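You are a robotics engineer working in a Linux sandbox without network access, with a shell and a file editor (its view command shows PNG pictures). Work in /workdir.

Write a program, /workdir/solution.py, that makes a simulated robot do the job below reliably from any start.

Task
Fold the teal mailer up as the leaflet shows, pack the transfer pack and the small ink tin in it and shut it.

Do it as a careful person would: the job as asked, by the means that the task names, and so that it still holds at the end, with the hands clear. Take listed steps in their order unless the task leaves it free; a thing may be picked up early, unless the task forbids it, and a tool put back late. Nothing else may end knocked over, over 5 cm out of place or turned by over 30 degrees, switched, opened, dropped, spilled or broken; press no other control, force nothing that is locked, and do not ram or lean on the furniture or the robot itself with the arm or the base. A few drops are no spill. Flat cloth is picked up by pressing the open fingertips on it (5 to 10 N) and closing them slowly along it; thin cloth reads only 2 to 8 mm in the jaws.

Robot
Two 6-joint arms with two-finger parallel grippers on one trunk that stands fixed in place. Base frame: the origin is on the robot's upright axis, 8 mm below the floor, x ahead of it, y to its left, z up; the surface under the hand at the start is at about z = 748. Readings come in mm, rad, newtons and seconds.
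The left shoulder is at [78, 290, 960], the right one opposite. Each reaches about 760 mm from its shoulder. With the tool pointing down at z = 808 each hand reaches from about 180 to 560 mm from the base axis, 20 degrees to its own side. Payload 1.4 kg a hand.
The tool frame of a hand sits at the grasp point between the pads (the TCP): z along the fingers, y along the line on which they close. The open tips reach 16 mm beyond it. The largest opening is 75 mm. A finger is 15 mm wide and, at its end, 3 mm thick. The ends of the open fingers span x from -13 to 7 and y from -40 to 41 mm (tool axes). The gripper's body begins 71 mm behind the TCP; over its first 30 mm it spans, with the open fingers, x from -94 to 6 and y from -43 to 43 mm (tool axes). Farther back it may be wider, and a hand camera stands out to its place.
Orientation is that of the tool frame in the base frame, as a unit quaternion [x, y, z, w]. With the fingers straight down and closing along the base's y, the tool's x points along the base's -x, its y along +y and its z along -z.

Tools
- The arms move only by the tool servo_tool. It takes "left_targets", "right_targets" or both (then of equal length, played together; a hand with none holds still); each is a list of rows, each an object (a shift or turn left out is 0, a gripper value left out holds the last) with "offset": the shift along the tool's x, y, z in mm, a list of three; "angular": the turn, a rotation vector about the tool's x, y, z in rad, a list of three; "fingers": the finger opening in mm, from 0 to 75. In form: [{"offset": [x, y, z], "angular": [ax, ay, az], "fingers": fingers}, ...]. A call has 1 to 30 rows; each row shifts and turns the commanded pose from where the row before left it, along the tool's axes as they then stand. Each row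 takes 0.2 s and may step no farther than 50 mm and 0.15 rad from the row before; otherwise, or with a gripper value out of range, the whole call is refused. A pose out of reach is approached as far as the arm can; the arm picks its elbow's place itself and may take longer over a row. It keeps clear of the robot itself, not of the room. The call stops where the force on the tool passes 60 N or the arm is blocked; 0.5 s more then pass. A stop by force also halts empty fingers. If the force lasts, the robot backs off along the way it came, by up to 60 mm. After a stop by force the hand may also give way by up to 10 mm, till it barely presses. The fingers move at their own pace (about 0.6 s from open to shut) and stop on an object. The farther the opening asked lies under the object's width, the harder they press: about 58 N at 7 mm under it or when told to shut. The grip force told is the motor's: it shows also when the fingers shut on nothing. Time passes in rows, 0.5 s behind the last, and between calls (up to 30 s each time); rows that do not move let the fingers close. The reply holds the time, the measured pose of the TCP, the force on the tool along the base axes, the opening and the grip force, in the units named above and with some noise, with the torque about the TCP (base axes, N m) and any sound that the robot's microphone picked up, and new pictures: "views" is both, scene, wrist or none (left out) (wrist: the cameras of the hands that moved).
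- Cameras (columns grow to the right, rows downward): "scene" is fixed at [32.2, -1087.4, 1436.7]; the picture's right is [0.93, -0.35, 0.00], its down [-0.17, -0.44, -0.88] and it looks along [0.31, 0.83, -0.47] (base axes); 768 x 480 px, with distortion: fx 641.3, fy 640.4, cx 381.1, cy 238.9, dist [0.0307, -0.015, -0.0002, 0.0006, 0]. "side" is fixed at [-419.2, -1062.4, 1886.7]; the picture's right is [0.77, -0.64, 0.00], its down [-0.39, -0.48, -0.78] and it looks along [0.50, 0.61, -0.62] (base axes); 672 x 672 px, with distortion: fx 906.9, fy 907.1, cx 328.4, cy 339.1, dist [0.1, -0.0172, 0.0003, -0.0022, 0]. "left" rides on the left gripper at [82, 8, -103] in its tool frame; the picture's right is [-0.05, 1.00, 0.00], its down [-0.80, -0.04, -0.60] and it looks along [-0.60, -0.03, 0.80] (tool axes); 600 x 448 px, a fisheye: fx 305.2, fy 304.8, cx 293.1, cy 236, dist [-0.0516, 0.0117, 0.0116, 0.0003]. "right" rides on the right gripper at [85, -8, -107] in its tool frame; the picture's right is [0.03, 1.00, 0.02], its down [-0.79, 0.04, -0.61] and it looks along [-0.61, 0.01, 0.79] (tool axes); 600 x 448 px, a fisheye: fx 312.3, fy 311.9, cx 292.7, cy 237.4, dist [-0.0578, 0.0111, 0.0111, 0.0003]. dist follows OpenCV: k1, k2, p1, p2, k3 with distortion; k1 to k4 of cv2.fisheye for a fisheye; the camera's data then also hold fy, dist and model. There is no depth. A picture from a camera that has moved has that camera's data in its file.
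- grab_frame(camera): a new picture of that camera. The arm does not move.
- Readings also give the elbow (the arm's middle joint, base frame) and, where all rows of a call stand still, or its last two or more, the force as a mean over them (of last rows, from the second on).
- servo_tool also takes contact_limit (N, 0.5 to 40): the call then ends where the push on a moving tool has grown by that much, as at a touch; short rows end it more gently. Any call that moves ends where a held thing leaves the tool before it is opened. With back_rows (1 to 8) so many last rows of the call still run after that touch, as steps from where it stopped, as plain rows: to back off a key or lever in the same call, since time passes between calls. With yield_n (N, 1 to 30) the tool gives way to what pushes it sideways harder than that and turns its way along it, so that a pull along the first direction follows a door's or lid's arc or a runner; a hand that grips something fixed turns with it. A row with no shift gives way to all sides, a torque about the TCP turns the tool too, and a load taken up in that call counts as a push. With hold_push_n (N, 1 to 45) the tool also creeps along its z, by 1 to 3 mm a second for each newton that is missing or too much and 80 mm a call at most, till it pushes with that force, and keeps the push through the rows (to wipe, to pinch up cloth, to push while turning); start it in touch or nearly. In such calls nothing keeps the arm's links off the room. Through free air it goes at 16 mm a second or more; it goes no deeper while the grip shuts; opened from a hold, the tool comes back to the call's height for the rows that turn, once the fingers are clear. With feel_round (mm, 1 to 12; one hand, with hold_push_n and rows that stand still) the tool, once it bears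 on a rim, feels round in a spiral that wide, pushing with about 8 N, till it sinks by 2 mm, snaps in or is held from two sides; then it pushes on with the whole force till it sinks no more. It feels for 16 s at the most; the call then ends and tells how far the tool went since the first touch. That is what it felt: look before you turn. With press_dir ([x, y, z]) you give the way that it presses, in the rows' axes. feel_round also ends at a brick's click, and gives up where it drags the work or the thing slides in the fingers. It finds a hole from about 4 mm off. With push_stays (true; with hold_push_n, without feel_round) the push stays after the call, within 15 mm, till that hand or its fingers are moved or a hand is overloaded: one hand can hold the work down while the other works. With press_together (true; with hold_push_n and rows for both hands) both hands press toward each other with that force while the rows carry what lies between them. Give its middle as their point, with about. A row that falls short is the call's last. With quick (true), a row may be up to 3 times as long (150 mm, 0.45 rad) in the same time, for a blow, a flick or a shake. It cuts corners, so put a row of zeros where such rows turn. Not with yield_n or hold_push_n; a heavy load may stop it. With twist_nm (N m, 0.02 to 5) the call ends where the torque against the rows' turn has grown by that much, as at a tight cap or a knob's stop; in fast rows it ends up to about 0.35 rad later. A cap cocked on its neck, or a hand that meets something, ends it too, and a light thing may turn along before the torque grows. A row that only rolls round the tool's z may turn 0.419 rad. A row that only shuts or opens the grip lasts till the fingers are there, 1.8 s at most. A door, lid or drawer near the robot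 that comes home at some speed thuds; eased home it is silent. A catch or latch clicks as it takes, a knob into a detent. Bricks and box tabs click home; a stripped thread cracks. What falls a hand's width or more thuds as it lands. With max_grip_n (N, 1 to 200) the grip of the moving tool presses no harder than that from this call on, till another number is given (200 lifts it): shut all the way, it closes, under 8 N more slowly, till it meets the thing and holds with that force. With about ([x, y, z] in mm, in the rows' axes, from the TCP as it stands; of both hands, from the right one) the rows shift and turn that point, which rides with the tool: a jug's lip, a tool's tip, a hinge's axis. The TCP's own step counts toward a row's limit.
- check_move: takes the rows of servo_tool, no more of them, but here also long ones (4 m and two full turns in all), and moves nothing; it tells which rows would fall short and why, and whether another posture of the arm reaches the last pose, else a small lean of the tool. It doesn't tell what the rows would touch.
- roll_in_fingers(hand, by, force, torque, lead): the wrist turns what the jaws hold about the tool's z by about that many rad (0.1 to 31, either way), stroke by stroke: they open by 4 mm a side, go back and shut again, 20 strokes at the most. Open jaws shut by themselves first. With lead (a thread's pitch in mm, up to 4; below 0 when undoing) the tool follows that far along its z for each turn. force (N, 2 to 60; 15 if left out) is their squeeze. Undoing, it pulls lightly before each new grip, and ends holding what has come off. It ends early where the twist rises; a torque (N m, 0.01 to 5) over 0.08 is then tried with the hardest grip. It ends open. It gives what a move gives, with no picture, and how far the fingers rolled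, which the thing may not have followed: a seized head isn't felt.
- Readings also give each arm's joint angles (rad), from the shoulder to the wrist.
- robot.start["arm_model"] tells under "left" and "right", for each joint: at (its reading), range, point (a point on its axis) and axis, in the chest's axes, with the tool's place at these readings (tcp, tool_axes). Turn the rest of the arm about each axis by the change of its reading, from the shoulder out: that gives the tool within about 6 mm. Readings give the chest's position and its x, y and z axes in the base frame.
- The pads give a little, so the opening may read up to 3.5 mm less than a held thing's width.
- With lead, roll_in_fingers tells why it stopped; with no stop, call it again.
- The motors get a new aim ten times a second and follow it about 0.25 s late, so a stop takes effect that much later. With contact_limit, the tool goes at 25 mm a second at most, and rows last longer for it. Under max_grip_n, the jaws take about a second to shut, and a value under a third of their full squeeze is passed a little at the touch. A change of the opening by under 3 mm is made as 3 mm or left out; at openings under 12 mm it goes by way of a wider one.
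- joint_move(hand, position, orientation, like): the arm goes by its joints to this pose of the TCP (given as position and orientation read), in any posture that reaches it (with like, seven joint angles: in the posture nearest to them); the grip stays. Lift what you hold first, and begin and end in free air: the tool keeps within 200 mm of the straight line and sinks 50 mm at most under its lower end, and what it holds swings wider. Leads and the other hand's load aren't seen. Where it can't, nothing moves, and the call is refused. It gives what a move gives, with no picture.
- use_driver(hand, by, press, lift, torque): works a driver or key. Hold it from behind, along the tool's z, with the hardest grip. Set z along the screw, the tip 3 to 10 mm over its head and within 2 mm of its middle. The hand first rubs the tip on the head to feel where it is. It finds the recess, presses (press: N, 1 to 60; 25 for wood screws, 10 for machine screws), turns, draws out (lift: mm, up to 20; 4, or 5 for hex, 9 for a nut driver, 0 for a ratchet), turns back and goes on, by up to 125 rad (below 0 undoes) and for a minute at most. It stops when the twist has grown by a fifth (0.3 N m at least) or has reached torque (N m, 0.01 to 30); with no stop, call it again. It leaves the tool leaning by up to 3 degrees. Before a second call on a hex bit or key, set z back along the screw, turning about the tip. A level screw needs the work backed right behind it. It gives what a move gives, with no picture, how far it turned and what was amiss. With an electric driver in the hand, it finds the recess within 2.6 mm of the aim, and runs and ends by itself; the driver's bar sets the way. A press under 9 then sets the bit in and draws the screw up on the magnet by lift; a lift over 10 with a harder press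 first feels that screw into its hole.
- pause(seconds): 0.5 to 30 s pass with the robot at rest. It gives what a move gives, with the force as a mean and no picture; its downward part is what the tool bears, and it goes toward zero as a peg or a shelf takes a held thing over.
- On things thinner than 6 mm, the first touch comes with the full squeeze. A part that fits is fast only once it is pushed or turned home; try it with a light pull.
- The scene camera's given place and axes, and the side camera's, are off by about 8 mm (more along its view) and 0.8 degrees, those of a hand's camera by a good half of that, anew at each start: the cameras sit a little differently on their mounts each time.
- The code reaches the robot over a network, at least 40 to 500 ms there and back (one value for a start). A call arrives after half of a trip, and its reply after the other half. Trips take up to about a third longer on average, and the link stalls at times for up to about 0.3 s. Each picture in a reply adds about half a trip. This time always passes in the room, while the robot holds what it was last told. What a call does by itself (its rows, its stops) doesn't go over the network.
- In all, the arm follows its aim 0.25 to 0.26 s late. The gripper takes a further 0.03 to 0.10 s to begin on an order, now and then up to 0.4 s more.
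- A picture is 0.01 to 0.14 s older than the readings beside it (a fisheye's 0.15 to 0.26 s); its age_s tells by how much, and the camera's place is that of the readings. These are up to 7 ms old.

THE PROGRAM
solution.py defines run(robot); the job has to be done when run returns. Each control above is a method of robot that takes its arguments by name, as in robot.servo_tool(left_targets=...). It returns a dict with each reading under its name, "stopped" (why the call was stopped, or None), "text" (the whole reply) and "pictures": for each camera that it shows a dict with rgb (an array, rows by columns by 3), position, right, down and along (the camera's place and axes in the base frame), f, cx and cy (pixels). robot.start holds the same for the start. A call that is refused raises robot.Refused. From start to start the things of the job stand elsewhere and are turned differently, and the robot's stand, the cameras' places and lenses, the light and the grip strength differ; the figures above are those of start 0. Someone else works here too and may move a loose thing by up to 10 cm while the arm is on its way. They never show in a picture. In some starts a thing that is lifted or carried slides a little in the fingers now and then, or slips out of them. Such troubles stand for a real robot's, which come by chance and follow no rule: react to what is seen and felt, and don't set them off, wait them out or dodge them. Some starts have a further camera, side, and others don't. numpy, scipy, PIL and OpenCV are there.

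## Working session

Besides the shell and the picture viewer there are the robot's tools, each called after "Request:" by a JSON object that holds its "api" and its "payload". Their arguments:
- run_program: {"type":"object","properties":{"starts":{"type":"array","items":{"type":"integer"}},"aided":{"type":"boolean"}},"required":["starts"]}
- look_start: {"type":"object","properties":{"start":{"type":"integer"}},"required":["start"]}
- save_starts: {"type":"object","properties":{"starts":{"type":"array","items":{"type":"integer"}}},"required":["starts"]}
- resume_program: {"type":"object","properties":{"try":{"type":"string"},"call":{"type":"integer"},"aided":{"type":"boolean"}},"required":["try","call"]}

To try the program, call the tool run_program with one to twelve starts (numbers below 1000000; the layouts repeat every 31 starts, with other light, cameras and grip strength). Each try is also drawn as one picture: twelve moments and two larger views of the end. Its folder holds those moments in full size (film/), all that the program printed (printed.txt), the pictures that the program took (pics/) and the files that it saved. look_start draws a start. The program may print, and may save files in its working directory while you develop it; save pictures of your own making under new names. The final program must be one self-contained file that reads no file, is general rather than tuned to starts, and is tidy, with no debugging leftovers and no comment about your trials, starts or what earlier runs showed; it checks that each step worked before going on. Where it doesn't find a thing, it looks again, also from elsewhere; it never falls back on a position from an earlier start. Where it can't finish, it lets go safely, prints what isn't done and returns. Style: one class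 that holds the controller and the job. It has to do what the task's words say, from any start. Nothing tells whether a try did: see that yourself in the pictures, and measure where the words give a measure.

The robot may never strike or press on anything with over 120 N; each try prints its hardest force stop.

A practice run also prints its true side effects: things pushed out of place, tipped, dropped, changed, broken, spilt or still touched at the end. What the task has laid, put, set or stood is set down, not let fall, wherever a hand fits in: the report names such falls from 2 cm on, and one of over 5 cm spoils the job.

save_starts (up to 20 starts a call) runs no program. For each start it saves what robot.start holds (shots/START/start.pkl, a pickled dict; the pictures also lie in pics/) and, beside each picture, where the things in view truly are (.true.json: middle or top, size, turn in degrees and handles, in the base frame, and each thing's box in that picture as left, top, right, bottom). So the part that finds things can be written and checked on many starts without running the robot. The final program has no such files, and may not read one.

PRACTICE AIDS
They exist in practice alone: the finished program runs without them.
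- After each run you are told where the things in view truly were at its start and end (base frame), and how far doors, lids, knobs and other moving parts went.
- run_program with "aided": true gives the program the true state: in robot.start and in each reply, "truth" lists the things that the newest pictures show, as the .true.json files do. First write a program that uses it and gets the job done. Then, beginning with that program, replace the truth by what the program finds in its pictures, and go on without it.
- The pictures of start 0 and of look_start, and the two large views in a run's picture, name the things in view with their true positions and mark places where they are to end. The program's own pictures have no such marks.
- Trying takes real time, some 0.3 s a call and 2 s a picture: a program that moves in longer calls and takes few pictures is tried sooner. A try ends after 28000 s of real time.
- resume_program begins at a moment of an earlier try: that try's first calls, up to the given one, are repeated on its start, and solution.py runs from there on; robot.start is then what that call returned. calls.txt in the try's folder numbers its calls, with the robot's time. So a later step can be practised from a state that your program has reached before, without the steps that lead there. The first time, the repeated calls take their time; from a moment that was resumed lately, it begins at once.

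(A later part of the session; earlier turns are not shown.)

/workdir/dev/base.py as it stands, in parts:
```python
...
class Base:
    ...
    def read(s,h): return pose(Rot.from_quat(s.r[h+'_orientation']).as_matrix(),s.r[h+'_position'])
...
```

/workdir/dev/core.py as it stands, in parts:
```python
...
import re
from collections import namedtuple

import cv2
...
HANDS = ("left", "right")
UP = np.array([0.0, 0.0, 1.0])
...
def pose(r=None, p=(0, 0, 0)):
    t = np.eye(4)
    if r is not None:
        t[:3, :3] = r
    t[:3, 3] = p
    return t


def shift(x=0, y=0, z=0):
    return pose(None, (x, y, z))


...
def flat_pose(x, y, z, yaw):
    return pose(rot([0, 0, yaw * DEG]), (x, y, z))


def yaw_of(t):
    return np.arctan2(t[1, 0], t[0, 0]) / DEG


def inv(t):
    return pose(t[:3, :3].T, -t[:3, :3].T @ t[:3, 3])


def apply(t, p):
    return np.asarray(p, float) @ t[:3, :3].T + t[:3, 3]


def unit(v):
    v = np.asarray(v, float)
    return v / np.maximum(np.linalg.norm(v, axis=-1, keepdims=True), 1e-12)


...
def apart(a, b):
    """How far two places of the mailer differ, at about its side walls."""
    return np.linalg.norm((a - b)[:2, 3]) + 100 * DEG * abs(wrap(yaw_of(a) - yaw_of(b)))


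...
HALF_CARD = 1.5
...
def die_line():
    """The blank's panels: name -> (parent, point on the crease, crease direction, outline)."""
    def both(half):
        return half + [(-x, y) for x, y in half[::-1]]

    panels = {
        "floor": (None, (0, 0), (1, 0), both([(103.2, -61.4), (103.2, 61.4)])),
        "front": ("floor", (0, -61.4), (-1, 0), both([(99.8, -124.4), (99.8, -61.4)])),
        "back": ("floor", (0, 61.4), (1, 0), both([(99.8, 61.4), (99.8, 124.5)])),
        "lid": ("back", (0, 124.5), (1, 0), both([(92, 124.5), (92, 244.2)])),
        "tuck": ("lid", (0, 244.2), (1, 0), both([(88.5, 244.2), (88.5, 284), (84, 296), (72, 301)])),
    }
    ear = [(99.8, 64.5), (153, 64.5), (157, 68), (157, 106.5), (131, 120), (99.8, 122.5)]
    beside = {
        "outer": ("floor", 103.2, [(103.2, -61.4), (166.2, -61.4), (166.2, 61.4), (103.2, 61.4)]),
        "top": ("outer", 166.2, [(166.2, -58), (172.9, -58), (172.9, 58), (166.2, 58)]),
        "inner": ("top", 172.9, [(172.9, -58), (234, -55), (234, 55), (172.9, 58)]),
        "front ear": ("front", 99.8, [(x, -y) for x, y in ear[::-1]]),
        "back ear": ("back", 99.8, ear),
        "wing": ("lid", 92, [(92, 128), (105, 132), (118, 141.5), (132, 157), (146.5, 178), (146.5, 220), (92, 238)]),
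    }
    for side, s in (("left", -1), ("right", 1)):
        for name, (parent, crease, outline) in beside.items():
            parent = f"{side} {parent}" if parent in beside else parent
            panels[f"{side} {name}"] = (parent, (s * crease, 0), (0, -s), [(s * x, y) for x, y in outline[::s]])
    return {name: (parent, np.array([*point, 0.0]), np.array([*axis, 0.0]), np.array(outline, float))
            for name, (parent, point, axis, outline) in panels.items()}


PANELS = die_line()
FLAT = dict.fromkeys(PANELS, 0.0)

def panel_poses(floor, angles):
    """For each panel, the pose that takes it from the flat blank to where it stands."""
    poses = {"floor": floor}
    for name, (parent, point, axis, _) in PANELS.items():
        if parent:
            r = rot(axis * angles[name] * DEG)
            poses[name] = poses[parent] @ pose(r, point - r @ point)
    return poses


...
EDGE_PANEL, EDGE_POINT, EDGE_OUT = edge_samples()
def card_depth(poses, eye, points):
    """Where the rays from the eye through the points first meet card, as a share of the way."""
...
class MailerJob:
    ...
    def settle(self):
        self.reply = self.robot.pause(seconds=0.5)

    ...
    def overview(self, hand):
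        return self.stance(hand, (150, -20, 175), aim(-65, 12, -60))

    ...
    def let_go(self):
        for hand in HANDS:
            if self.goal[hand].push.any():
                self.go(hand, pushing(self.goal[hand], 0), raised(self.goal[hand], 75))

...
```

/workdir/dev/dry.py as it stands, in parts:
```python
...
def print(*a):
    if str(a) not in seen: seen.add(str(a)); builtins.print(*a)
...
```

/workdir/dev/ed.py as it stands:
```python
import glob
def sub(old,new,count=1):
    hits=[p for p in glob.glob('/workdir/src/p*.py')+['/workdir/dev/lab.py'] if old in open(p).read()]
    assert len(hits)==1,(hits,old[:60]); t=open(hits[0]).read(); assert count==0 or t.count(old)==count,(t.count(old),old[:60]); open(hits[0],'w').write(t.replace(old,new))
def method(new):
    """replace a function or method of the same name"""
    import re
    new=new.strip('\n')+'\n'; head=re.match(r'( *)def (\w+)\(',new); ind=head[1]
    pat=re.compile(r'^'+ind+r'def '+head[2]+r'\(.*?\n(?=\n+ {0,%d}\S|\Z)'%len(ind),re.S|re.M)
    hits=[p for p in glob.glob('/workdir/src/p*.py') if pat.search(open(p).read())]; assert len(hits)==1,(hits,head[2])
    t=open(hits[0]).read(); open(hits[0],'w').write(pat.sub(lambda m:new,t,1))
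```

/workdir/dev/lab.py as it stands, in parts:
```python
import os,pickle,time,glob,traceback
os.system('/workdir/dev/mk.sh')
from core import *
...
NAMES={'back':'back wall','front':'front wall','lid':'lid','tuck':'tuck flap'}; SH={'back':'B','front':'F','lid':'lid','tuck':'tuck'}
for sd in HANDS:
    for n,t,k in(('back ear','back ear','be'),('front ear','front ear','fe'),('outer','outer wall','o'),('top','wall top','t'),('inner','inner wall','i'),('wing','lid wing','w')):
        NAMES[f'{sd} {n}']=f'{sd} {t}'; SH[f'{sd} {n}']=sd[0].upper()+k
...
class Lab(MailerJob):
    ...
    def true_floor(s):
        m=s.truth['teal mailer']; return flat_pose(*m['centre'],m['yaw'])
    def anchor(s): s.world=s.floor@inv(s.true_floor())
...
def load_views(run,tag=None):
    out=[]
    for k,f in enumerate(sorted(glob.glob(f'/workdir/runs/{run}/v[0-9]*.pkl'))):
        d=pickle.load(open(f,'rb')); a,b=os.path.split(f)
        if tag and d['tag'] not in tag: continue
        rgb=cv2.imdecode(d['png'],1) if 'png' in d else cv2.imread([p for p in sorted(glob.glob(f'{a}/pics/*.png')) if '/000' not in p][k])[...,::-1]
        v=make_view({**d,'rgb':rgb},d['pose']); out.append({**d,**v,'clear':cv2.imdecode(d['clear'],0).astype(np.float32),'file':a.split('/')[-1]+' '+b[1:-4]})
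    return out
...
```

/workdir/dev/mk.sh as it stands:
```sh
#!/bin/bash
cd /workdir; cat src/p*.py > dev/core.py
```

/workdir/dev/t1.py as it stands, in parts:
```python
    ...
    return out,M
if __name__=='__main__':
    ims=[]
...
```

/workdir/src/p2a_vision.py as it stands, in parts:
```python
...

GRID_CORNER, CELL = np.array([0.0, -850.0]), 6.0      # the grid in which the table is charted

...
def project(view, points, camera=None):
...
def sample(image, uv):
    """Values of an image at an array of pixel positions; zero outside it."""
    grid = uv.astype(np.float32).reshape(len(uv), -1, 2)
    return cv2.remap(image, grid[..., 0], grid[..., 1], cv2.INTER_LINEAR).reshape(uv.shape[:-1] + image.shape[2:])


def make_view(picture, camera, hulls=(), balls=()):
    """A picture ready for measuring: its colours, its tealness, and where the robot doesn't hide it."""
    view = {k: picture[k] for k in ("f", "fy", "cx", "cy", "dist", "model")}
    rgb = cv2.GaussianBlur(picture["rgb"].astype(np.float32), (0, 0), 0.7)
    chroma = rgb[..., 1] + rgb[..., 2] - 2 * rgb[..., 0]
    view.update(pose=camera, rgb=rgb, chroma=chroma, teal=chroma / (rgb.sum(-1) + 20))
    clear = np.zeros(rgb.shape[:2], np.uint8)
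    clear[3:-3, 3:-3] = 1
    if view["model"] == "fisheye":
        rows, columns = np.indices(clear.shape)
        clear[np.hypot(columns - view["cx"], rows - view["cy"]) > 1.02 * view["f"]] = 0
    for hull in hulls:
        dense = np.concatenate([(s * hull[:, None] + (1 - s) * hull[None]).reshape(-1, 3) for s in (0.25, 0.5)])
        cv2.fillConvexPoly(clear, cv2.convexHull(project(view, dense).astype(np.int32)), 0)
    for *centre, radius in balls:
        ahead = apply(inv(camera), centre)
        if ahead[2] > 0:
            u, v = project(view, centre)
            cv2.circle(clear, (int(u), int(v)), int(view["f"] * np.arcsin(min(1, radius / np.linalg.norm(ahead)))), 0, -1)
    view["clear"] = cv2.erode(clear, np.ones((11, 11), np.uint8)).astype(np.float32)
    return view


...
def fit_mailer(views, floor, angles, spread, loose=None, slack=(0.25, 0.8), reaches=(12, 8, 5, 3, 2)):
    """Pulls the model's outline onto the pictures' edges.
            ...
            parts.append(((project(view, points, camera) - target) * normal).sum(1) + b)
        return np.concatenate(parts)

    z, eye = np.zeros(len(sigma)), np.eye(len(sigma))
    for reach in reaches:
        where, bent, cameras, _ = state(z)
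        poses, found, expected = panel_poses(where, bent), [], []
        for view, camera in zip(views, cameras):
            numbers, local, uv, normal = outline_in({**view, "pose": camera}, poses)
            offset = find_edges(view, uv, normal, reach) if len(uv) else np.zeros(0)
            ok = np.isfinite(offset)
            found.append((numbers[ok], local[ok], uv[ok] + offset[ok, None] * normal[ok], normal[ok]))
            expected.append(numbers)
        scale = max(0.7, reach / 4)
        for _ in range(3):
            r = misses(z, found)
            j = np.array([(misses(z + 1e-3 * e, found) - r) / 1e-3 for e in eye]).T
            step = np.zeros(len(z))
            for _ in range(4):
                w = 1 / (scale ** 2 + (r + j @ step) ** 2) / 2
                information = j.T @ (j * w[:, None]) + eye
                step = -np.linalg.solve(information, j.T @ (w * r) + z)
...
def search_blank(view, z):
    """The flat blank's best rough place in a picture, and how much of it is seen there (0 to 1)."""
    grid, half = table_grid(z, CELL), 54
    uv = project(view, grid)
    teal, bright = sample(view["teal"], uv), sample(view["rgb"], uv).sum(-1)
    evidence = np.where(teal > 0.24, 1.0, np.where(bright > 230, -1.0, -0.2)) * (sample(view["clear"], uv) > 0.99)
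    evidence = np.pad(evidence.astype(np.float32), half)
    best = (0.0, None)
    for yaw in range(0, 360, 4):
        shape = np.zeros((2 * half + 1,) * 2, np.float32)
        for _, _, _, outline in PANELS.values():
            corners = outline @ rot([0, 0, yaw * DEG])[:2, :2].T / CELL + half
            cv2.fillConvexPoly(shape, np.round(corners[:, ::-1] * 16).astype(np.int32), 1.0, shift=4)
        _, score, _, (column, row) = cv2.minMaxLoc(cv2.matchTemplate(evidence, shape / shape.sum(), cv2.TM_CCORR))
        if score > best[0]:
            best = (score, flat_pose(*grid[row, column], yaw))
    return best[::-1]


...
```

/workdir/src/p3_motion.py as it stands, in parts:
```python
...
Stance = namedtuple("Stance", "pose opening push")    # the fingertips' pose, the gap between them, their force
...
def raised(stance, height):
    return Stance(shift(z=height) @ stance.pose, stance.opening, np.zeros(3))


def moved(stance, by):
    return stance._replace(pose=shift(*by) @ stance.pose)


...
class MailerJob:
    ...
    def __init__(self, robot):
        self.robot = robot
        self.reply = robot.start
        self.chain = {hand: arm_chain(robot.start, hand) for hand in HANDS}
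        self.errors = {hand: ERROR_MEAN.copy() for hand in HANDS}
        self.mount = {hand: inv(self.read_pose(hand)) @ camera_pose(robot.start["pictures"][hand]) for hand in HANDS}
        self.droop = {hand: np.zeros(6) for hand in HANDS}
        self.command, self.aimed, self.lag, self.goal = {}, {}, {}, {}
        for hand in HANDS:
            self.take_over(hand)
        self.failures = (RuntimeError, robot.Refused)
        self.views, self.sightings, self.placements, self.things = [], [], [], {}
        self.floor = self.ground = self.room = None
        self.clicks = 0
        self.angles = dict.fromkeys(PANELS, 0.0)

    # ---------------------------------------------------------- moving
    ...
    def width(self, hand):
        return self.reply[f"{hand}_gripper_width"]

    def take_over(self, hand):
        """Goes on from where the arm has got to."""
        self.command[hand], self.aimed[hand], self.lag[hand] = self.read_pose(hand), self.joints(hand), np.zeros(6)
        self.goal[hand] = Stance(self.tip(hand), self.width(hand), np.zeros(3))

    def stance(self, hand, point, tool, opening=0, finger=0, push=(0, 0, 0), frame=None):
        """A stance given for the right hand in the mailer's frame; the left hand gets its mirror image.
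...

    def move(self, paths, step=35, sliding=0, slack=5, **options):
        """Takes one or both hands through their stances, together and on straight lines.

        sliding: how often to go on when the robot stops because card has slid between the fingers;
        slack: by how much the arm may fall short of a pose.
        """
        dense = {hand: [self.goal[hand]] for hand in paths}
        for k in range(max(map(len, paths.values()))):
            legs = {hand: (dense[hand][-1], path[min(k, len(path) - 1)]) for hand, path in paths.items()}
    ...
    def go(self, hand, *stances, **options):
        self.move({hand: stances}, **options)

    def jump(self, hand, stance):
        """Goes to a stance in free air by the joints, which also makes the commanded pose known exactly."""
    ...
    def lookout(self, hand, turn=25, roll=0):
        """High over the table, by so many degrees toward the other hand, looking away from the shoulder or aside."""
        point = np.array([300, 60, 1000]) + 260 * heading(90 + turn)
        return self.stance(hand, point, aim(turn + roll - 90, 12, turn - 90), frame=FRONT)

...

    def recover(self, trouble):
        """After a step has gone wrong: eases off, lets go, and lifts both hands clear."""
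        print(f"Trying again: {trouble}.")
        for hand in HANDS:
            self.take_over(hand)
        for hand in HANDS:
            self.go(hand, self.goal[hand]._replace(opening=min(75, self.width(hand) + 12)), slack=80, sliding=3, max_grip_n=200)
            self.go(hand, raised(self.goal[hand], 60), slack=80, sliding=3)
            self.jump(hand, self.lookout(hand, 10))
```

View /workdir/v/a.png

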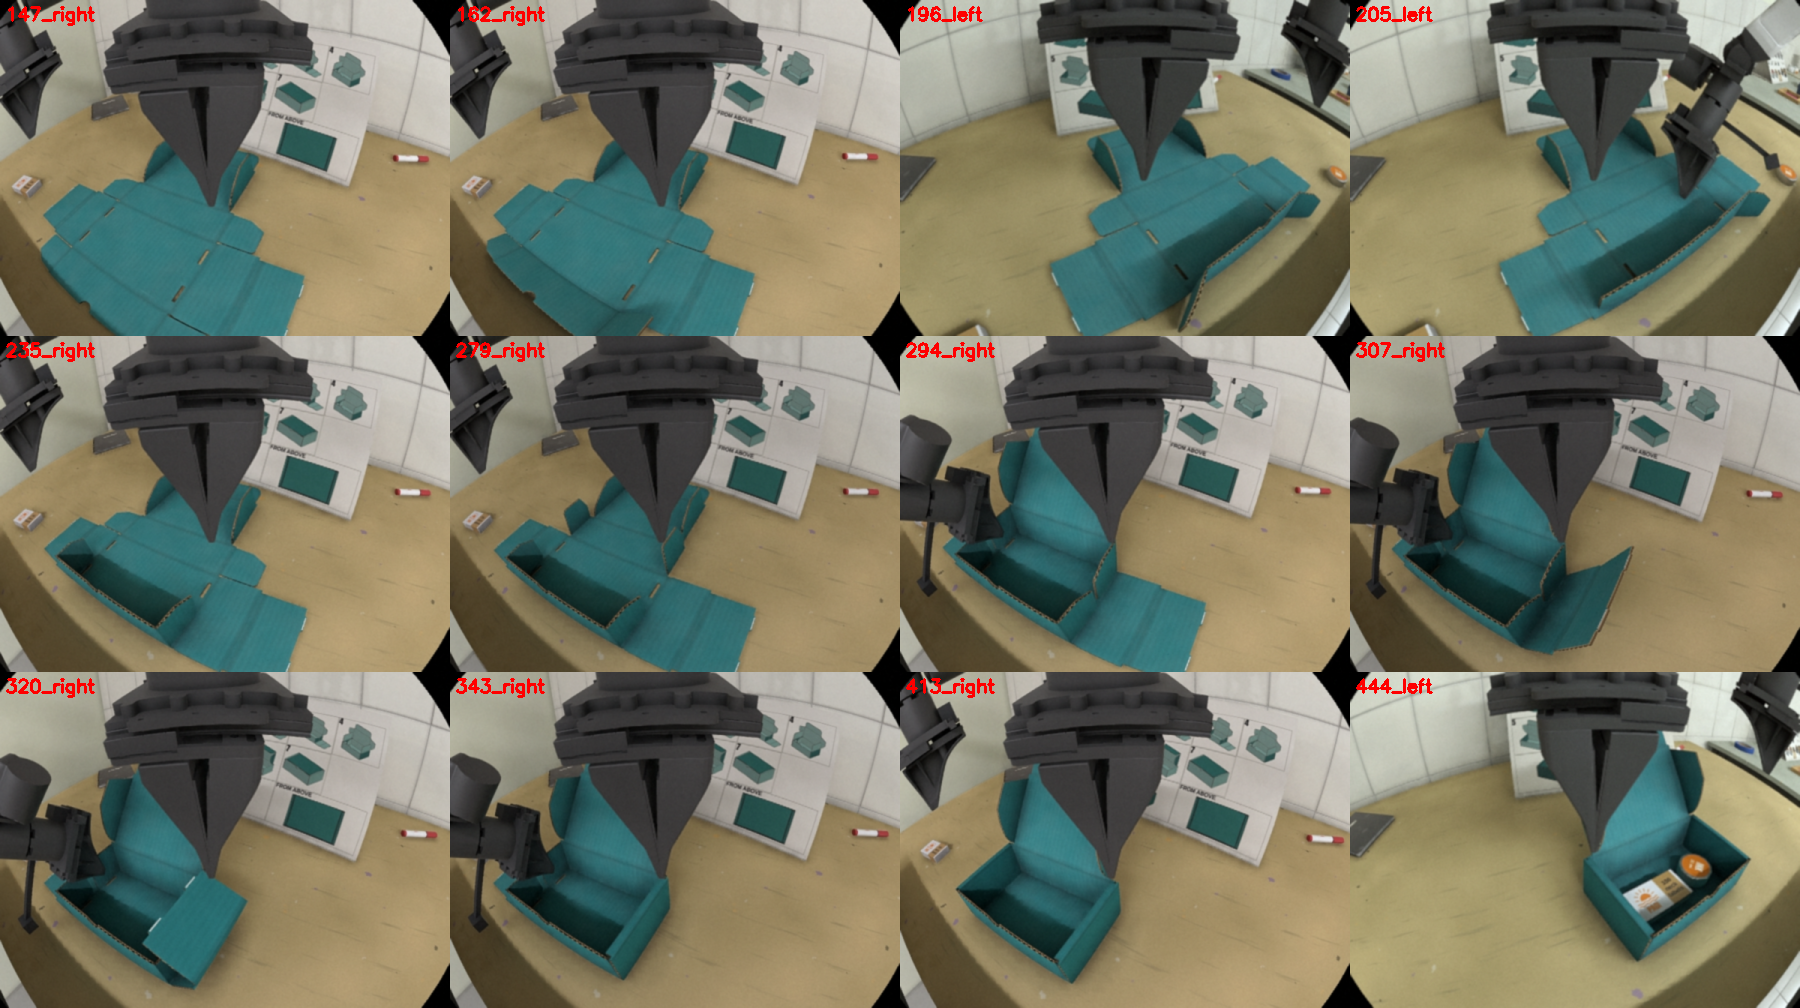

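```bash
cd /workdir && cat > /tmp/e.py <<'EOF'
import sys; sys.path.insert(0,'/workdir/dev')
from ed import *
method('''
def outline_in(view, poses, numbers=np.arange(len(EDGE_PANEL))):
    """The edge samples that should show: numbers, points in the blank, pixels, normals, and how each shows."""
    eye = view["pose"][:3, 3]
    t = np.array(list(poses.values()))[EDGE_PANEL[numbers]]
    back = eye - np.einsum("nij,nj->ni", t[:, :3, :3], EDGE_POINT[numbers]) - t[:, :3, 3]
    distance, facing = np.linalg.norm(back, axis=1), (unit(back) * t[:, :3, 2]).sum(1)
    local = EDGE_POINT[numbers] + np.sign(facing)[:, None] * HALF_CARD * UP
    points = np.einsum("nij,nj->ni", t[:, :3, :3], local) + t[:, :3, 3]
    out = np.einsum("nij,nj->ni", t[:, :3, :3], EDGE_OUT[numbers])
    along = np.cross(t[:, :3, 2], out)
    aside = unit(np.cross(along, points - eye))
    aside *= (np.sign((aside * out).sum(1)) * distance / view["f"])[:, None]
    probes = np.r_[points - 2.5 * aside, points + 0.7 * aside, points + 3 * aside + 2 * unit(aside)]
    within, *beyond = (card_depth(poses, eye, probes).reshape(3, -1) - 1) * distance
    kind = np.where(np.min(beyond, 0) == np.inf, AGAINST_ROOM, np.where((unit(back) * out).sum(1) > 0.25, CUT_EDGE, SHADE_STEP))
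    shown = (np.abs(facing) > 0.12) & (np.min(beyond, 0) > 12) & (np.abs(within) < np.where(kind == AGAINST_ROOM, np.inf, 14))
    uv = project(view, points)
    tangent = project(view, points + along) - uv
    normal = unit(np.c_[tangent[:, 1], -tangent[:, 0]])
    normal *= np.sign(((project(view, points + aside) - uv) * normal).sum(1))[:, None]
    shown &= sample(view["clear"], uv) > 0.99
    return numbers[shown], local[shown], uv[shown], normal[shown], kind[shown]
''')
method('''
def find_edges(view, uv, normal, kind, reach):
    """Along each normal, the offset in pixels to where a panel's teal ends; NaN where it doesn't."""
    if not len(uv):
        return np.zeros(0)
    s, kind = np.arange(-reach - 3, reach + 3.01, 0.5), kind[:, None]
    grid = uv[:, None] + s[None, :, None] * normal[:, None]
    teal, chroma, clear = (sample(view[k], grid) for k in ("teal", "chroma", "clear"))
    drop = chroma[:, 5:-7] - chroma[:, 7:-5]
    drop = np.where(kind == SHADE_STEP, np.abs(drop), drop)
    ends = np.where(kind == AGAINST_ROOM, teal[:, 12:] < 0.45 * teal[:, :-12],
                    (drop > 3 + 0.08 * chroma[:, 6:-6]) & (np.abs(s[6:-6]) <= 5))
    score = drop * ends * (teal[:, :-12] > 0.2) * (clear[:, 12:] > 0.99) * (1 - 0.5 * np.abs(s[6:-6]) / reach)
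    rows, k = np.arange(len(uv)), np.clip(score.argmax(1), 1, drop.shape[1] - 2)
    a, b, c = drop[rows, k - 1], drop[rows, k], drop[rows, k + 1]
    offset = s[k + 6] + 0.25 * np.clip((a - c) / np.minimum(a - 2 * b + c, -1e-3), -2, 2)
    return np.where(score[rows, k] > 3, offset, np.nan)
''')
sub("""            numbers, local, uv, normal = outline_in({**view, "pose": camera}, poses)
            offset = find_edges(view, uv, normal, reach) if len(uv) else np.zeros(0)
""","""            numbers, local, uv, normal, kind = outline_in({**view, "pose": camera}, poses)
            offset = find_edges(view, uv, normal, kind, reach)
""")
sub("""            expected.append(numbers)
""","""            expected.append(numbers[ok | (kind != SHADE_STEP)])
""")
sub("""GRID_CORNER, CELL =""","""AGAINST_ROOM, CUT_EDGE, SHADE_STEP = range(3)         # how a panel's edge shows
GRID_CORNER, CELL =""")
EOF
python3 /tmp/e.py; cat > src/p2aa_tracking.py <<'EOF'


# ------------------------------------------------------------------ following the mailer as it is folded

def fold_choices():
    """For each part of the mailer: its creases, and the sets of angles at which it may be found."""
    rolled = np.array([(0, 0, 0), (26, 0, 0), (44, 14, 0), (48, 36, 14), (50, 50, 52), (70, 60, 80), (90, 72, 90), (90, 88, 92)])
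    rolling = np.concatenate([np.linspace(a, b, 6, endpoint=False) for a, b in zip(rolled, rolled[1:])] + [rolled[-1:]])
    choices = {"front": (["front"], np.c_[0:120:3]),
               "back": (["back", "lid"], np.mgrid[0:91:6, -60:31:6].reshape(2, -1).T),
               "lid": (["lid", "tuck"], np.mgrid[-58:91:4, -30:121:10].reshape(2, -1).T)}
    for side in HANDS:
        choices[f"{side} wall"] = ([f"{side} {part}" for part in ("outer", "top", "inner")], rolling)
        for flap, least in (("front ear", -66), ("back ear", 0), ("wing", 0)):
            choices[f"{side} {flap}"] = ([f"{side} {flap}"], np.c_[least:115:3])
    return choices


FOLD_CHOICES = fold_choices()
PANEL_RIMS = [np.c_[np.linspace(o, np.roll(o, -1, 0), 4, endpoint=False, axis=1).reshape(-1, 2), np.zeros(4 * len(o))]
              for _, _, _, o in PANELS.values()]


def cover(views, floor, angles):
    """How well the model's silhouette covers the teal in the pictures, and nothing else."""
    rims = [apply(t, rim) for t, rim in zip(panel_poses(floor, angles).values(), PANEL_RIMS)]
    total = 0.0
    for view in views:
        evidence = view["evidence"][::2, ::2]
        mask = np.zeros(evidence.shape, np.uint8)
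        for corners in np.split((project(view, np.concatenate(rims)) * 8).astype(np.int32), np.cumsum([len(r) for r in rims[:-1]])):
            cv2.fillPoly(mask, [corners], 1, shift=4)
        total += evidence[mask > 0].sum() / 12
    return total


def search_floor(views, floor, angles):
    """The rough place of a mailer that has been pushed."""
    def climb(place):
        best = cover(views, place, angles)
        for step in (40, 40, 40, 20, 20, 20, 10, 10, 10, 5, 5):
            for x, y, yaw in step * np.r_[np.eye(3), -np.eye(3)] * (1, 1, 0.4):
                other = place @ flat_pose(x, y, 0, yaw)
                score = cover(views, other, angles)
                if score > best:
                    best, place = score, other
        return best, place

    return max((climb(floor @ flat_pose(0, 0, 0, yaw)) for yaw in (0, -40, 40)), key=lambda found: found[0])[1]


def search_fold(views, floor, angles, part):
    """The angles of one part that suit the pictures best; those expected, where the pictures don't tell."""
    creases, choices = FOLD_CHOICES[part]
    numbers = np.flatnonzero(np.isin(EDGE_PANEL, [list(PANELS).index(name) for name in creases]))

    def edges(bent):
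        total = 0.0
        for view in views:
            _, _, uv, normal, kind = outline_in(view, panel_poses(floor, bent), numbers)
            total += (np.isfinite(find_edges(view, uv, normal, kind, 1.5)) - np.where(kind == SHADE_STEP, 0.3, 0.45)).sum()
        return total

    expected = [angles[name] for name in creases]
    options = [{**angles, **dict(zip(creases, choice))} for choice in [expected, *choices]]
    surprise = np.r_[0, 2 + 0.03 * np.abs(choices - expected).max(1)]
    scores = np.array([cover(views, floor, bent) for bent in options]) - surprise
    likely = [k for k in np.argsort(-scores)[:50] if scores[k] > scores.max() - 18]
    return options[max(likely, key=lambda k: scores[k] + edges(options[k]))]


def track(views, floor, angles, parts):
    """Finds the mailer's place and folds in pictures, from where it should be. The named parts may be anywhere."""
    def fitted(place, bent, spread, reaches):
        loose = {name: spread for name, angle in bent.items() if abs(angle) > 4}
        return fit_mailer(views, place, bent, (6, 6, 0.4, 3), loose, reaches=reaches)

    fit = fitted(floor, angles, 3, (12, 7, 4, 2))
    for _ in range(2):
        if fit["share"] < 0.62:
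            other = fitted(search_floor(views, fit["floor"], fit["angles"]), fit["angles"], 3, (14, 9, 5, 3, 2))
            fit = max(fit, other, key=lambda f: f["count"])
        seen = [{**view, "pose": camera} for view, camera in zip(views, fit["cameras"])]
        bent = fit["angles"]
        for part, (creases, _) in FOLD_CHOICES.items():
            if part in parts or any(fit["hits"][name] < 0.5 * fit["due"][name] - 3 for name in creases):
                bent = search_fold(seen, fit["floor"], bent, part)
        fit = fitted(fit["floor"], bent, 3, (7, 4, 2, 2))
        if fit["share"] > 0.62:
            break
    return fit
EOF
cat > /tmp/e.py <<'EOF'
import sys; sys.path.insert(0,'/workdir/dev')
from ed import *
sub("""np.uint8)).astype(np.float32)
    return view""","""np.uint8)).astype(np.float32)
    view["evidence"] = view["clear"] * np.where(view["teal"] > 0.24, 1, np.where(rgb.sum(-1) > 230, -1, -0.4)).astype(np.float32)
    return view""")
sub("""    uv = project(view, grid)
    teal, bright = sample(view["teal"], uv), sample(view["rgb"], uv).sum(-1)
    evidence = np.where(teal > 0.24, 1.0, np.where(bright > 230, -1.0, -0.2)) * (sample(view["clear"], uv) > 0.99)
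    evidence = np.pad(evidence.astype(np.float32), half)
""","""    evidence = np.pad(sample(view["evidence"], project(view, grid)), half)
""")
sub("""'clear':cv2.imdecode(d['clear'],0).astype(np.float32),""","""'clear':cv2.imdecode(d['clear'],0).astype(np.float32),'evidence':v['evidence']*cv2.imdecode(d['clear'],0),""")
EOF
python3 /tmp/e.py; mv src/p2a_vision.py src/p20_vision.py; mv src/p2aa_tracking.py src/p21_tracking.py; mv src/p2b_strokes.py src/p22_strokes.py
cat > dev/t6.py <<'EOF'
"""tracker test: t6.py runglob [tags]"""
import sys; sys.path.insert(0,'/workdir/dev')
from lab import *
def groups(run,tags=('look','tuck_in')):
    G=[]
    for v in load_views(run,tags):
        v['n']=int(v['file'].split()[1][:3])
        if G and v['n']==G[-1][-1]['n']+1: G[-1].append(v)
        else: G.append([v])
    return G
def report(v,fit):
    m=v['truth']['teal mailer']; d=inv(v['world']@flat_pose(*m['centre'],m['yaw']))@fit['floor']
    T={k:v['truth']['teal mailer '+n]['now'] for k,n in NAMES.items()}
    return f"n{fit['count']} s{fit['share']:.2f} d{d[:3,3].round(1)} {yaw_of(d):.1f} "+' '.join(f"{SH[k]}={fit['angles'][k]:.0f}/{T[k]:.0f}" for k in T if abs(T[k]-fit['angles'][k])>(3 if k[-3:] not in('top','ner') else 20))
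if __name__=='__main__':
    prev=dict(FLAT)
    for g in groups(sys.argv[1]):
        v=g[-1]; parts=[p for p,(c,_) in FOLD_CHOICES.items() if any(abs(prev[k]-v['angles'][k])>10 for k in c)]; t=time.time()
        fit=track(g,v['floor'],v['angles'],parts); prev=fit['angles']
        print(v['n'],len(g),f'{time.time()-t:.1f}s',report(v,fit))
EOF
python3 dev/t6.py '065*' | sed -E 's/ +/ /g'; python3 dev/t6.py '067*'| sed -E 's/ +/ /g'
```

```text
108 1 0.1s n208 s0.98 d[ 0.9 0.1 -0.1] -0.2 
125 2 0.3s n450 s0.98 d[0.3 0.6 0.2] 0.0 Lw=94/0
130 1 0.2s n180 s0.99 d[ 0.2 1.2 -0.1] 0.2 Lw=63/96
147 2 0.4s n437 s0.97 d[-0.1 -0.1 0.4] 0.0 Rw=95/0
152 1 0.2s n141 s0.97 d[-0.4 0.1 0.1] 0.3 Rw=81/0
162 2 0.5s n440 s0.97 d[-0.7 0.1 0.3] 0.1 Rw=95/0
174 1 0.2s n187 s0.96 d[1.5 1.2 0.1] -0.1 Rw=94/0
180 1 0.3s n156 s0.97 d[0.5 0.2 0.2] 0.1 Rfe=6/11 Rw=81/0
197 2 0.6s n434 s0.92 d[1. 0.7 0.5] -0.1 Lfe=0/-36 Rw=94/0
205 1 0.3s n237 s0.93 d[-1. 0.5 0.3] 0.1 
216 2 0.4s n448 s0.95 d[-0.6 -0.3 0.5] 0.1 
224 1 0.3s n189 s0.93 d[1.3 1. 0.1] 0.1 Rw=91/94
235 2 0.4s n470 s0.95 d[-0.2 -0.7 0.2] -0.0 
240 1 0.2s n202 s0.89 d[ 0.4 -1.1 0.3] -0.3 
257 2 0.4s n510 s0.94 d[ 0.6 -0.8 0.2] -0.0 
262 1 0.2s n158 s0.87 d[1.6 0.8 0.1] 0.0 Lfe=89/86 Rw=91/94
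279 2 0.4s n532 s0.94 d[-0.5 -0.3 0.3] 0.1 
294 1 0.7s n172 s0.91 d[0.8 1.4 0.2] 0.1 lid=-41/-38 Lbe=93/88
307 1 0.2s n189 s0.99 d[-1.2 -2.4 0. ] -0.2 Ro=43/0
320 1 0.3s n145 s0.99 d[-1. -0.1 0.1] -0.8 lid=-40/-37 Ro=51/0
328 2 2.1s n194 s0.41 d[ -3.2 7.6 -13.2] -0.7 B=91/37 F=79/89 Lbe=94/89 Lw=115/95 Rbe=42/89 Rfe=48/86 Rw=114/94
333 1 0.7s n185 s0.91 d[-0.4 0.1 0.4] 0.0 Rbe=114/89
346 1 0.3s n189 s0.99 d[ 2.1 -3.1 0.1] -0.5 lid=-34/-37
361 2 1.0s n313 s0.64 d[ 0.4 3.6 -8.2] -0.1 B=28/33 F=80/87 Rfe=54/86
367 2 0.6s n342 s0.67 d[ 0.8 3. -9. ] -0.0 B=28/33 F=80/87 Rfe=52/86
383 2 0.6s n428 s0.94 d[-1.3 -1.8 0.6] -0.0 lid=-34/-37
399 2 0.4s n399 s0.94 d[ 0.3 -2.6 0.5] -0.3 lid=-34/-37
412 1 1.0s n107 s0.88 d[ 0.4 1.5 -0. ] -0.2 lid=-41/-37 tuck=15/0 Rw=91/94
420 2 1.3s n375 s0.89 d[ 0.7 -1.3 0.4] 0.2 lid=-34/-37 tuck=6/0
343 1 1.2s n135 s0.94 d[-0.6 2.2 0.1] -0.1 lid=-39/-36 Lfe=0/84 Rbe=83/90 Rfe=82/90
348 1 0.4s n119 s0.98 d[-0.4 1.7 0.2] 0.0 
354 2 0.4s n395 s0.93 d[-1.2 0.6 0.4] -0.3 Rt=65/87
359 1 0.3s n155 s0.97 d[ 1.7 -0.1 0.2] -0.0 lid=-39/-36
372 1 0.2s n160 s0.98 d[ 2.3 -1. -0.1] -0.3 Lo=41/0
407 2 0.5s n318 s0.92 d[0.6 1.3 0.1] -0.5 Lfe=83/90
413 2 0.5s n345 s0.98 d[1.5 1.5 0.2] -0.2 B=91/86 Lt=65/88
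429 2 0.5s n347 s0.97 d[0.7 1. 0.2] -0.2 B=91/86 Lt=65/88
445 2 0.5s n345 s0.93 d[2.1 1. 0.1] -0.3 B=91/86 Lt=65/88
469 1 0.8s n98 s0.85 d[ 1.2 -1.5 -0. ] -0.5 tuck=121/45 Rw=94/88
480 2 1.4s n316 s0.94 d[1.6 2.7 0.2] -0.2 
```

```bash
cd /workdir && cat > /tmp/e.py <<'EOF'
import sys; sys.path.insert(0,'/workdir/dev')
from ed import *
method('''
def track(views, floor, angles, parts):
    """Finds the mailer's place and folds in pictures, from where it should be. The named parts may be anywhere."""
    def fitted(place, bent, reaches):
        loose = {name: 2.5 for name, angle in bent.items() if abs(angle) > 4}
        return fit_mailer(views, place, bent, (6, 6, 1e-3, 3), loose, reaches=reaches)

    def searched(place, bent, named):
        fit = fitted(place, bent, (12, 7, 4, 2))
        place = fit["floor"] if fit["share"] > 0.45 else place
        for part, (creases, _) in FOLD_CHOICES.items():
            if part in named or (len(views) > 1 and any(fit["hits"][name] < 0.5 * fit["due"][name] - 2 for name in creases)):
                bent = search_fold(views, place, bent, part)
        return fitted(place, bent, (8, 5, 3, 2, 2))

    best = searched(floor, angles, parts)
    for _ in range(2):
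        if best["share"] < 0.75:
            floor = search_floor(views, floor, angles)
            other = searched(floor, angles, parts)
            best, angles = max(best, other, key=lambda fit: fit["count"] * fit["share"]), other["angles"]
    return best
''')
sub("find_edges(view, uv, normal, kind, 1.5)","find_edges(view, uv, normal, kind, 2)")
EOF
python3 /tmp/e.py; python3 - <<'EOF'
t=open('/workdir/dev/t6.py').read()
t=t.replace("        fit=track(g,v['floor'],","        fit=track(g,v['floor']@flat_pose(*(np.random.default_rng(v['n']).uniform(-1,1,4)*(1,1,0,.4)*float(sys.argv[2]))),")
t=t.replace("        print(v['n']","        if fit['share']<.85 or apart(fit['floor'],v['floor'])>6 or len(sys.argv)>3: print(v['n']")
open('/workdir/dev/t6.py','w').write(t)
EOF
for a in 0 20 80; do echo $a; python3 dev/t6.py '065*' $a | sed -E 's/ +/ /g'; python3 dev/t6.py '067*' $a| sed -E 's/ +/ /g'; done
```

```text
0
307 1 0.2s n131 s0.75 d[-0.9 -0.8 0. ] -0.0 
328 2 3.4s n276 s0.54 d[ -3.6 9.2 -13. ] -0.4 B=86/37 F=103/89 Lbe=114/89 Lfe=0/84 Lw=114/95 Rbe=23/89 Rfe=45/86 Ro=43/48 Rw=114/94
333 1 0.9s n188 s0.94 d[-0.1 0.2 0. ] 0.0 Rbe=108/89
346 1 1.1s n127 s0.70 d[ 2.3 -1.5 0. ] -0.5 lid=-34/-37 Lo=1/44
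361 2 2.1s n279 s0.65 d[ 0.3 6.3 -8. ] -0.2 B=29/33 Lbe=89/84 Rfe=45/86
367 2 2.6s n340 s0.69 d[ 1.3 2.3 -9. ] 0.0 B=28/33 F=82/87 Lfe=60/86 Rfe=48/86
412 1 0.7s n99 s0.82 d[-1.7 1.4 0. ] -0.1 B=35/30 lid=-44/-37 tuck=17/0 Rbe=89/96 Rw=91/94
372 1 0.9s n109 s0.66 d[ 2.4 0.8 -0. ] -0.4 
469 1 0.8s n95 s0.85 d[ 1.1 -1.1 -0. ] -0.7 tuck=120/45 Rw=94/88
480 2 2.8s n313 s0.93 d[1.5 2.7 0. ] -0.2 
20
307 1 0.2s n131 s0.75 d[-0.9 -0.8 0. ] -0.1 
320 1 1.1s n102 s0.58 d[27.3 1. 0. ] -0.3 Ro=76/0 Ri=82/48
328 2 3.5s n279 s0.51 d[ -2. 8.2 -13. ] -0.5 B=89/37 F=103/89 Lbe=112/89 Lfe=0/84 Lw=114/95 Rbe=45/89 Rfe=66/86 Rw=114/94
333 1 1.0s n180 s0.90 d[-0.5 -0. 0. ] 0.0 Rbe=114/89
346 1 1.1s n126 s0.69 d[ 2.1 -1.5 0. ] -0.6 lid=-34/-37 Lo=1/44
361 2 2.2s n300 s0.64 d[ 1.2 2.4 -8. ] -0.0 B=28/33 F=81/87 Rfe=45/86
367 2 2.5s n344 s0.69 d[ 1. 2.9 -9. ] -0.1 B=28/33 F=81/87 Lfe=61/86 Rfe=48/86
412 1 2.4s n65 s0.52 d[22.4 -3.5 0. ] -0.4 B=9/30 lid=-11/-37 tuck=19/0 Rbe=87/96
372 1 0.9s n109 s0.67 d[ 2.4 0.8 -0. ] -0.4 
469 1 0.8s n105 s0.90 d[ 0.9 -4.1 0. ] -0.5 F=93/89 tuck=51/45 Rw=94/88
480 2 2.7s n319 s0.94 d[1.7 2.6 0. ] -0.2 Ro=60/90 Rt=55/86 Ri=66/93
80
307 1 0.8s n58 s0.32 d[-61.4 17.6 -0. ] -0.8 
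320 1 1.0s n100 s0.57 d[27.2 1.1 0. ] -0.3 Ro=76/0 Ri=82/48
328 2 4.3s n215 s0.46 d[ -6. 9.3 -13. ] -0.3 B=86/37 Lbe=109/89 Lfe=0/84 Lw=114/95 Rbe=21/89 Rfe=38/86 Ro=52/48 Rw=114/94
333 1 1.8s n179 s0.90 d[-0.4 0.1 0. ] 0.0 Rbe=114/89
346 1 1.1s n44 s0.34 d[60.6 17. 0. ] 0.4 Lo=1/44
361 2 3.4s n260 s0.64 d[ 0.1 5.4 -8. ] -0.4 B=30/33 Lbe=90/84 Lo=55/51 Rfe=45/86
367 2 3.3s n340 s0.68 d[ 1. 2.5 -9. ] -0.1 B=28/33 F=82/87 Lfe=60/86 Rfe=48/86
412 1 2.3s n41 s0.32 d[ -5.9 -10.4 0. ] 17.5 B=60/30 lid=-49/-37 tuck=-31/0 Rbe=87/96
372 1 0.9s n46 s0.31 d[63.4 19. -0. ] 0.7 
469 1 2.6s n42 s0.58 d[84.5 -3.9 -0. ] 0.7 F=93/89 lid=10/-1 tuck=49/45 Lo=71/90 Lt=61/88 Rw=94/88
480 2 2.7s n316 s0.93 d[1.6 2.1 0. ] -0.2 tuck=-22/-28
```

```bash
cd /workdir && cat > /tmp/e.py <<'EOF'
import sys; sys.path.insert(0,'/workdir/dev')
from ed import *
# tipping
sub('"floor": (None, (0, 0), (1, 0), both','"floor": (None, (0, 61.4), (-1, 0), both')
method('''
def panel_poses(floor, angles):
    """For each panel, the pose that takes it from the flat blank to where it stands. The floor can tip backward."""
    poses = {}
    for name, (parent, point, axis, _) in PANELS.items():
        r = rot(axis * angles[name] * DEG)
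        poses[name] = poses.get(parent, floor) @ pose(r, point - r @ point)
    return poses
''')
sub("""    choices = {"front": (["front"], np.c_[0:120:3]),
               "back": (["back", "lid"], np.mgrid[0:91:6, -60:31:6].reshape(2, -1).T),
""","""    backs = np.r_[np.mgrid[0:1, 0:91:6, -60:31:6].reshape(3, -1).T, np.mgrid[6:13:6, 24:55:6, -48:1:6].reshape(3, -1).T]
    choices = {"back": (["floor", "back", "lid"], backs), "front": (["front"], np.c_[0:120:3]),
""")
sub("def move(self, paths, step=35, sliding=0,","def move(self, paths, step=35, sliding=3,")
import re,glob
for p in glob.glob('/workdir/src/p*.py'):
    t=open(p).read(); t=re.sub(r'(?<!step=35),\s+sliding=[23]','',t); open(p,'w').write(t)
sub("""        self.clicks = 0
        self.angles = dict.fromkeys(PANELS, 0.0)
""","""        self.angles, self.clicks, self.done = dict(FLAT), 0, set()
""")
method('''
    def release(self):
        """Eases off, lets go, and lifts both hands clear of everything, from wherever they have got to."""
        for hand in HANDS:
            self.take_over(hand)
        for hand in sorted(HANDS, key=lambda h: -self.goal[h].pose[2, 3]):
            opened = self.goal[hand]._replace(opening=min(75, self.width(hand) + 14))
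            back = opened._replace(pose=opened.pose @ shift(z=-45))
            with suppress(*self.failures):
                self.go(hand, opened, opened, back, raised(back, max(0, 990 - back.pose[2, 3])), step=25, slack=200, max_grip_n=200)
            with suppress(*self.failures):
                self.jump(hand, self.lookout(hand, 10))
''') if 0 else None
t=open('/workdir/src/p3_motion.py').read(); t=t[:t.index('    def recover(')]+'''    def release(self):
        """Eases off, lets go, and lifts both hands clear of everything, from wherever they have got to."""
        for hand in HANDS:
            self.take_over(hand)
        for hand in sorted(HANDS, key=lambda h: -self.goal[h].pose[2, 3]):
            opened = self.goal[hand]._replace(opening=min(75, self.width(hand) + 14))
            back = drawn_back(opened, 45)
            with suppress(*self.failures):
                self.move({hand: [opened, opened, back, raised(back, max(0, 990 - back.pose[2, 3]))]}, 25, slack=200, max_grip_n=200)
            with suppress(*self.failures):
                self.jump(hand, self.lookout(hand, 10))

    def recover(self, trouble):
        print(f"Trying again: {trouble}.")
        self.release()
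'''
open('/workdir/src/p3_motion.py','w').write(t)
sub("""def moved(stance, by):""","""def drawn_back(stance, by):
    return Stance(stance.pose @ shift(z=-by), stance.opening, np.zeros(3))


def moved(stance, by):""")
sub("from collections import namedtuple\n","from collections import Counter, namedtuple\nfrom contextlib import suppress\n")
method('''
    def look(self, *hands, at=()):
        """Measures the mailer from above with one hand's camera, or with both after letting go of it."""
        if not hands:
            self.let_go()
        self.move({hand: [self.overview(hand)] for hand in hands or HANDS}, 45, slack=60)
        self.measure(hands or HANDS, at)

    def measure(self, hands, parts):
        """Finds the mailer's place and folds from where the hands are, searching for the named parts."""
        self.settle()
        self.views = [self.view(hand) for hand in hands]
        fit = track(self.views, self.floor, self.angles, parts)
        if fit["share"] < 0.6 or fit["count"] < 40:
            raise RuntimeError("the mailer isn't where it was")
        self.floor, self.angles = fit["floor"], fit["angles"]
''')
EOF
python3 /tmp/e.py; grep -n "take_over" src/*.py | head; grep -n "sliding" src/*.py | cut -c1-140
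```

```text
src/p3_motion.py:53:            self.take_over(hand)
src/p3_motion.py:75:    def take_over(self, hand):
src/p3_motion.py:156:                    self.take_over(hand)
src/p3_motion.py:192:            self.take_over(hand)
src/p22_strokes.py:3:# ------------------------------------------------------------------ sliding the flat blank
src/p3_motion.py:129:    def move(self, paths, step=35, sliding=3, slack=5, **options):
src/p3_motion.py:132:        sliding: how often to go on when the robot stops because card has slid between the fingers;
src/p3_motion.py:158:                if not (slid and sliding):
src/p3_motion.py:161:                return self.move(rest, step, sliding - 1, slack)
```

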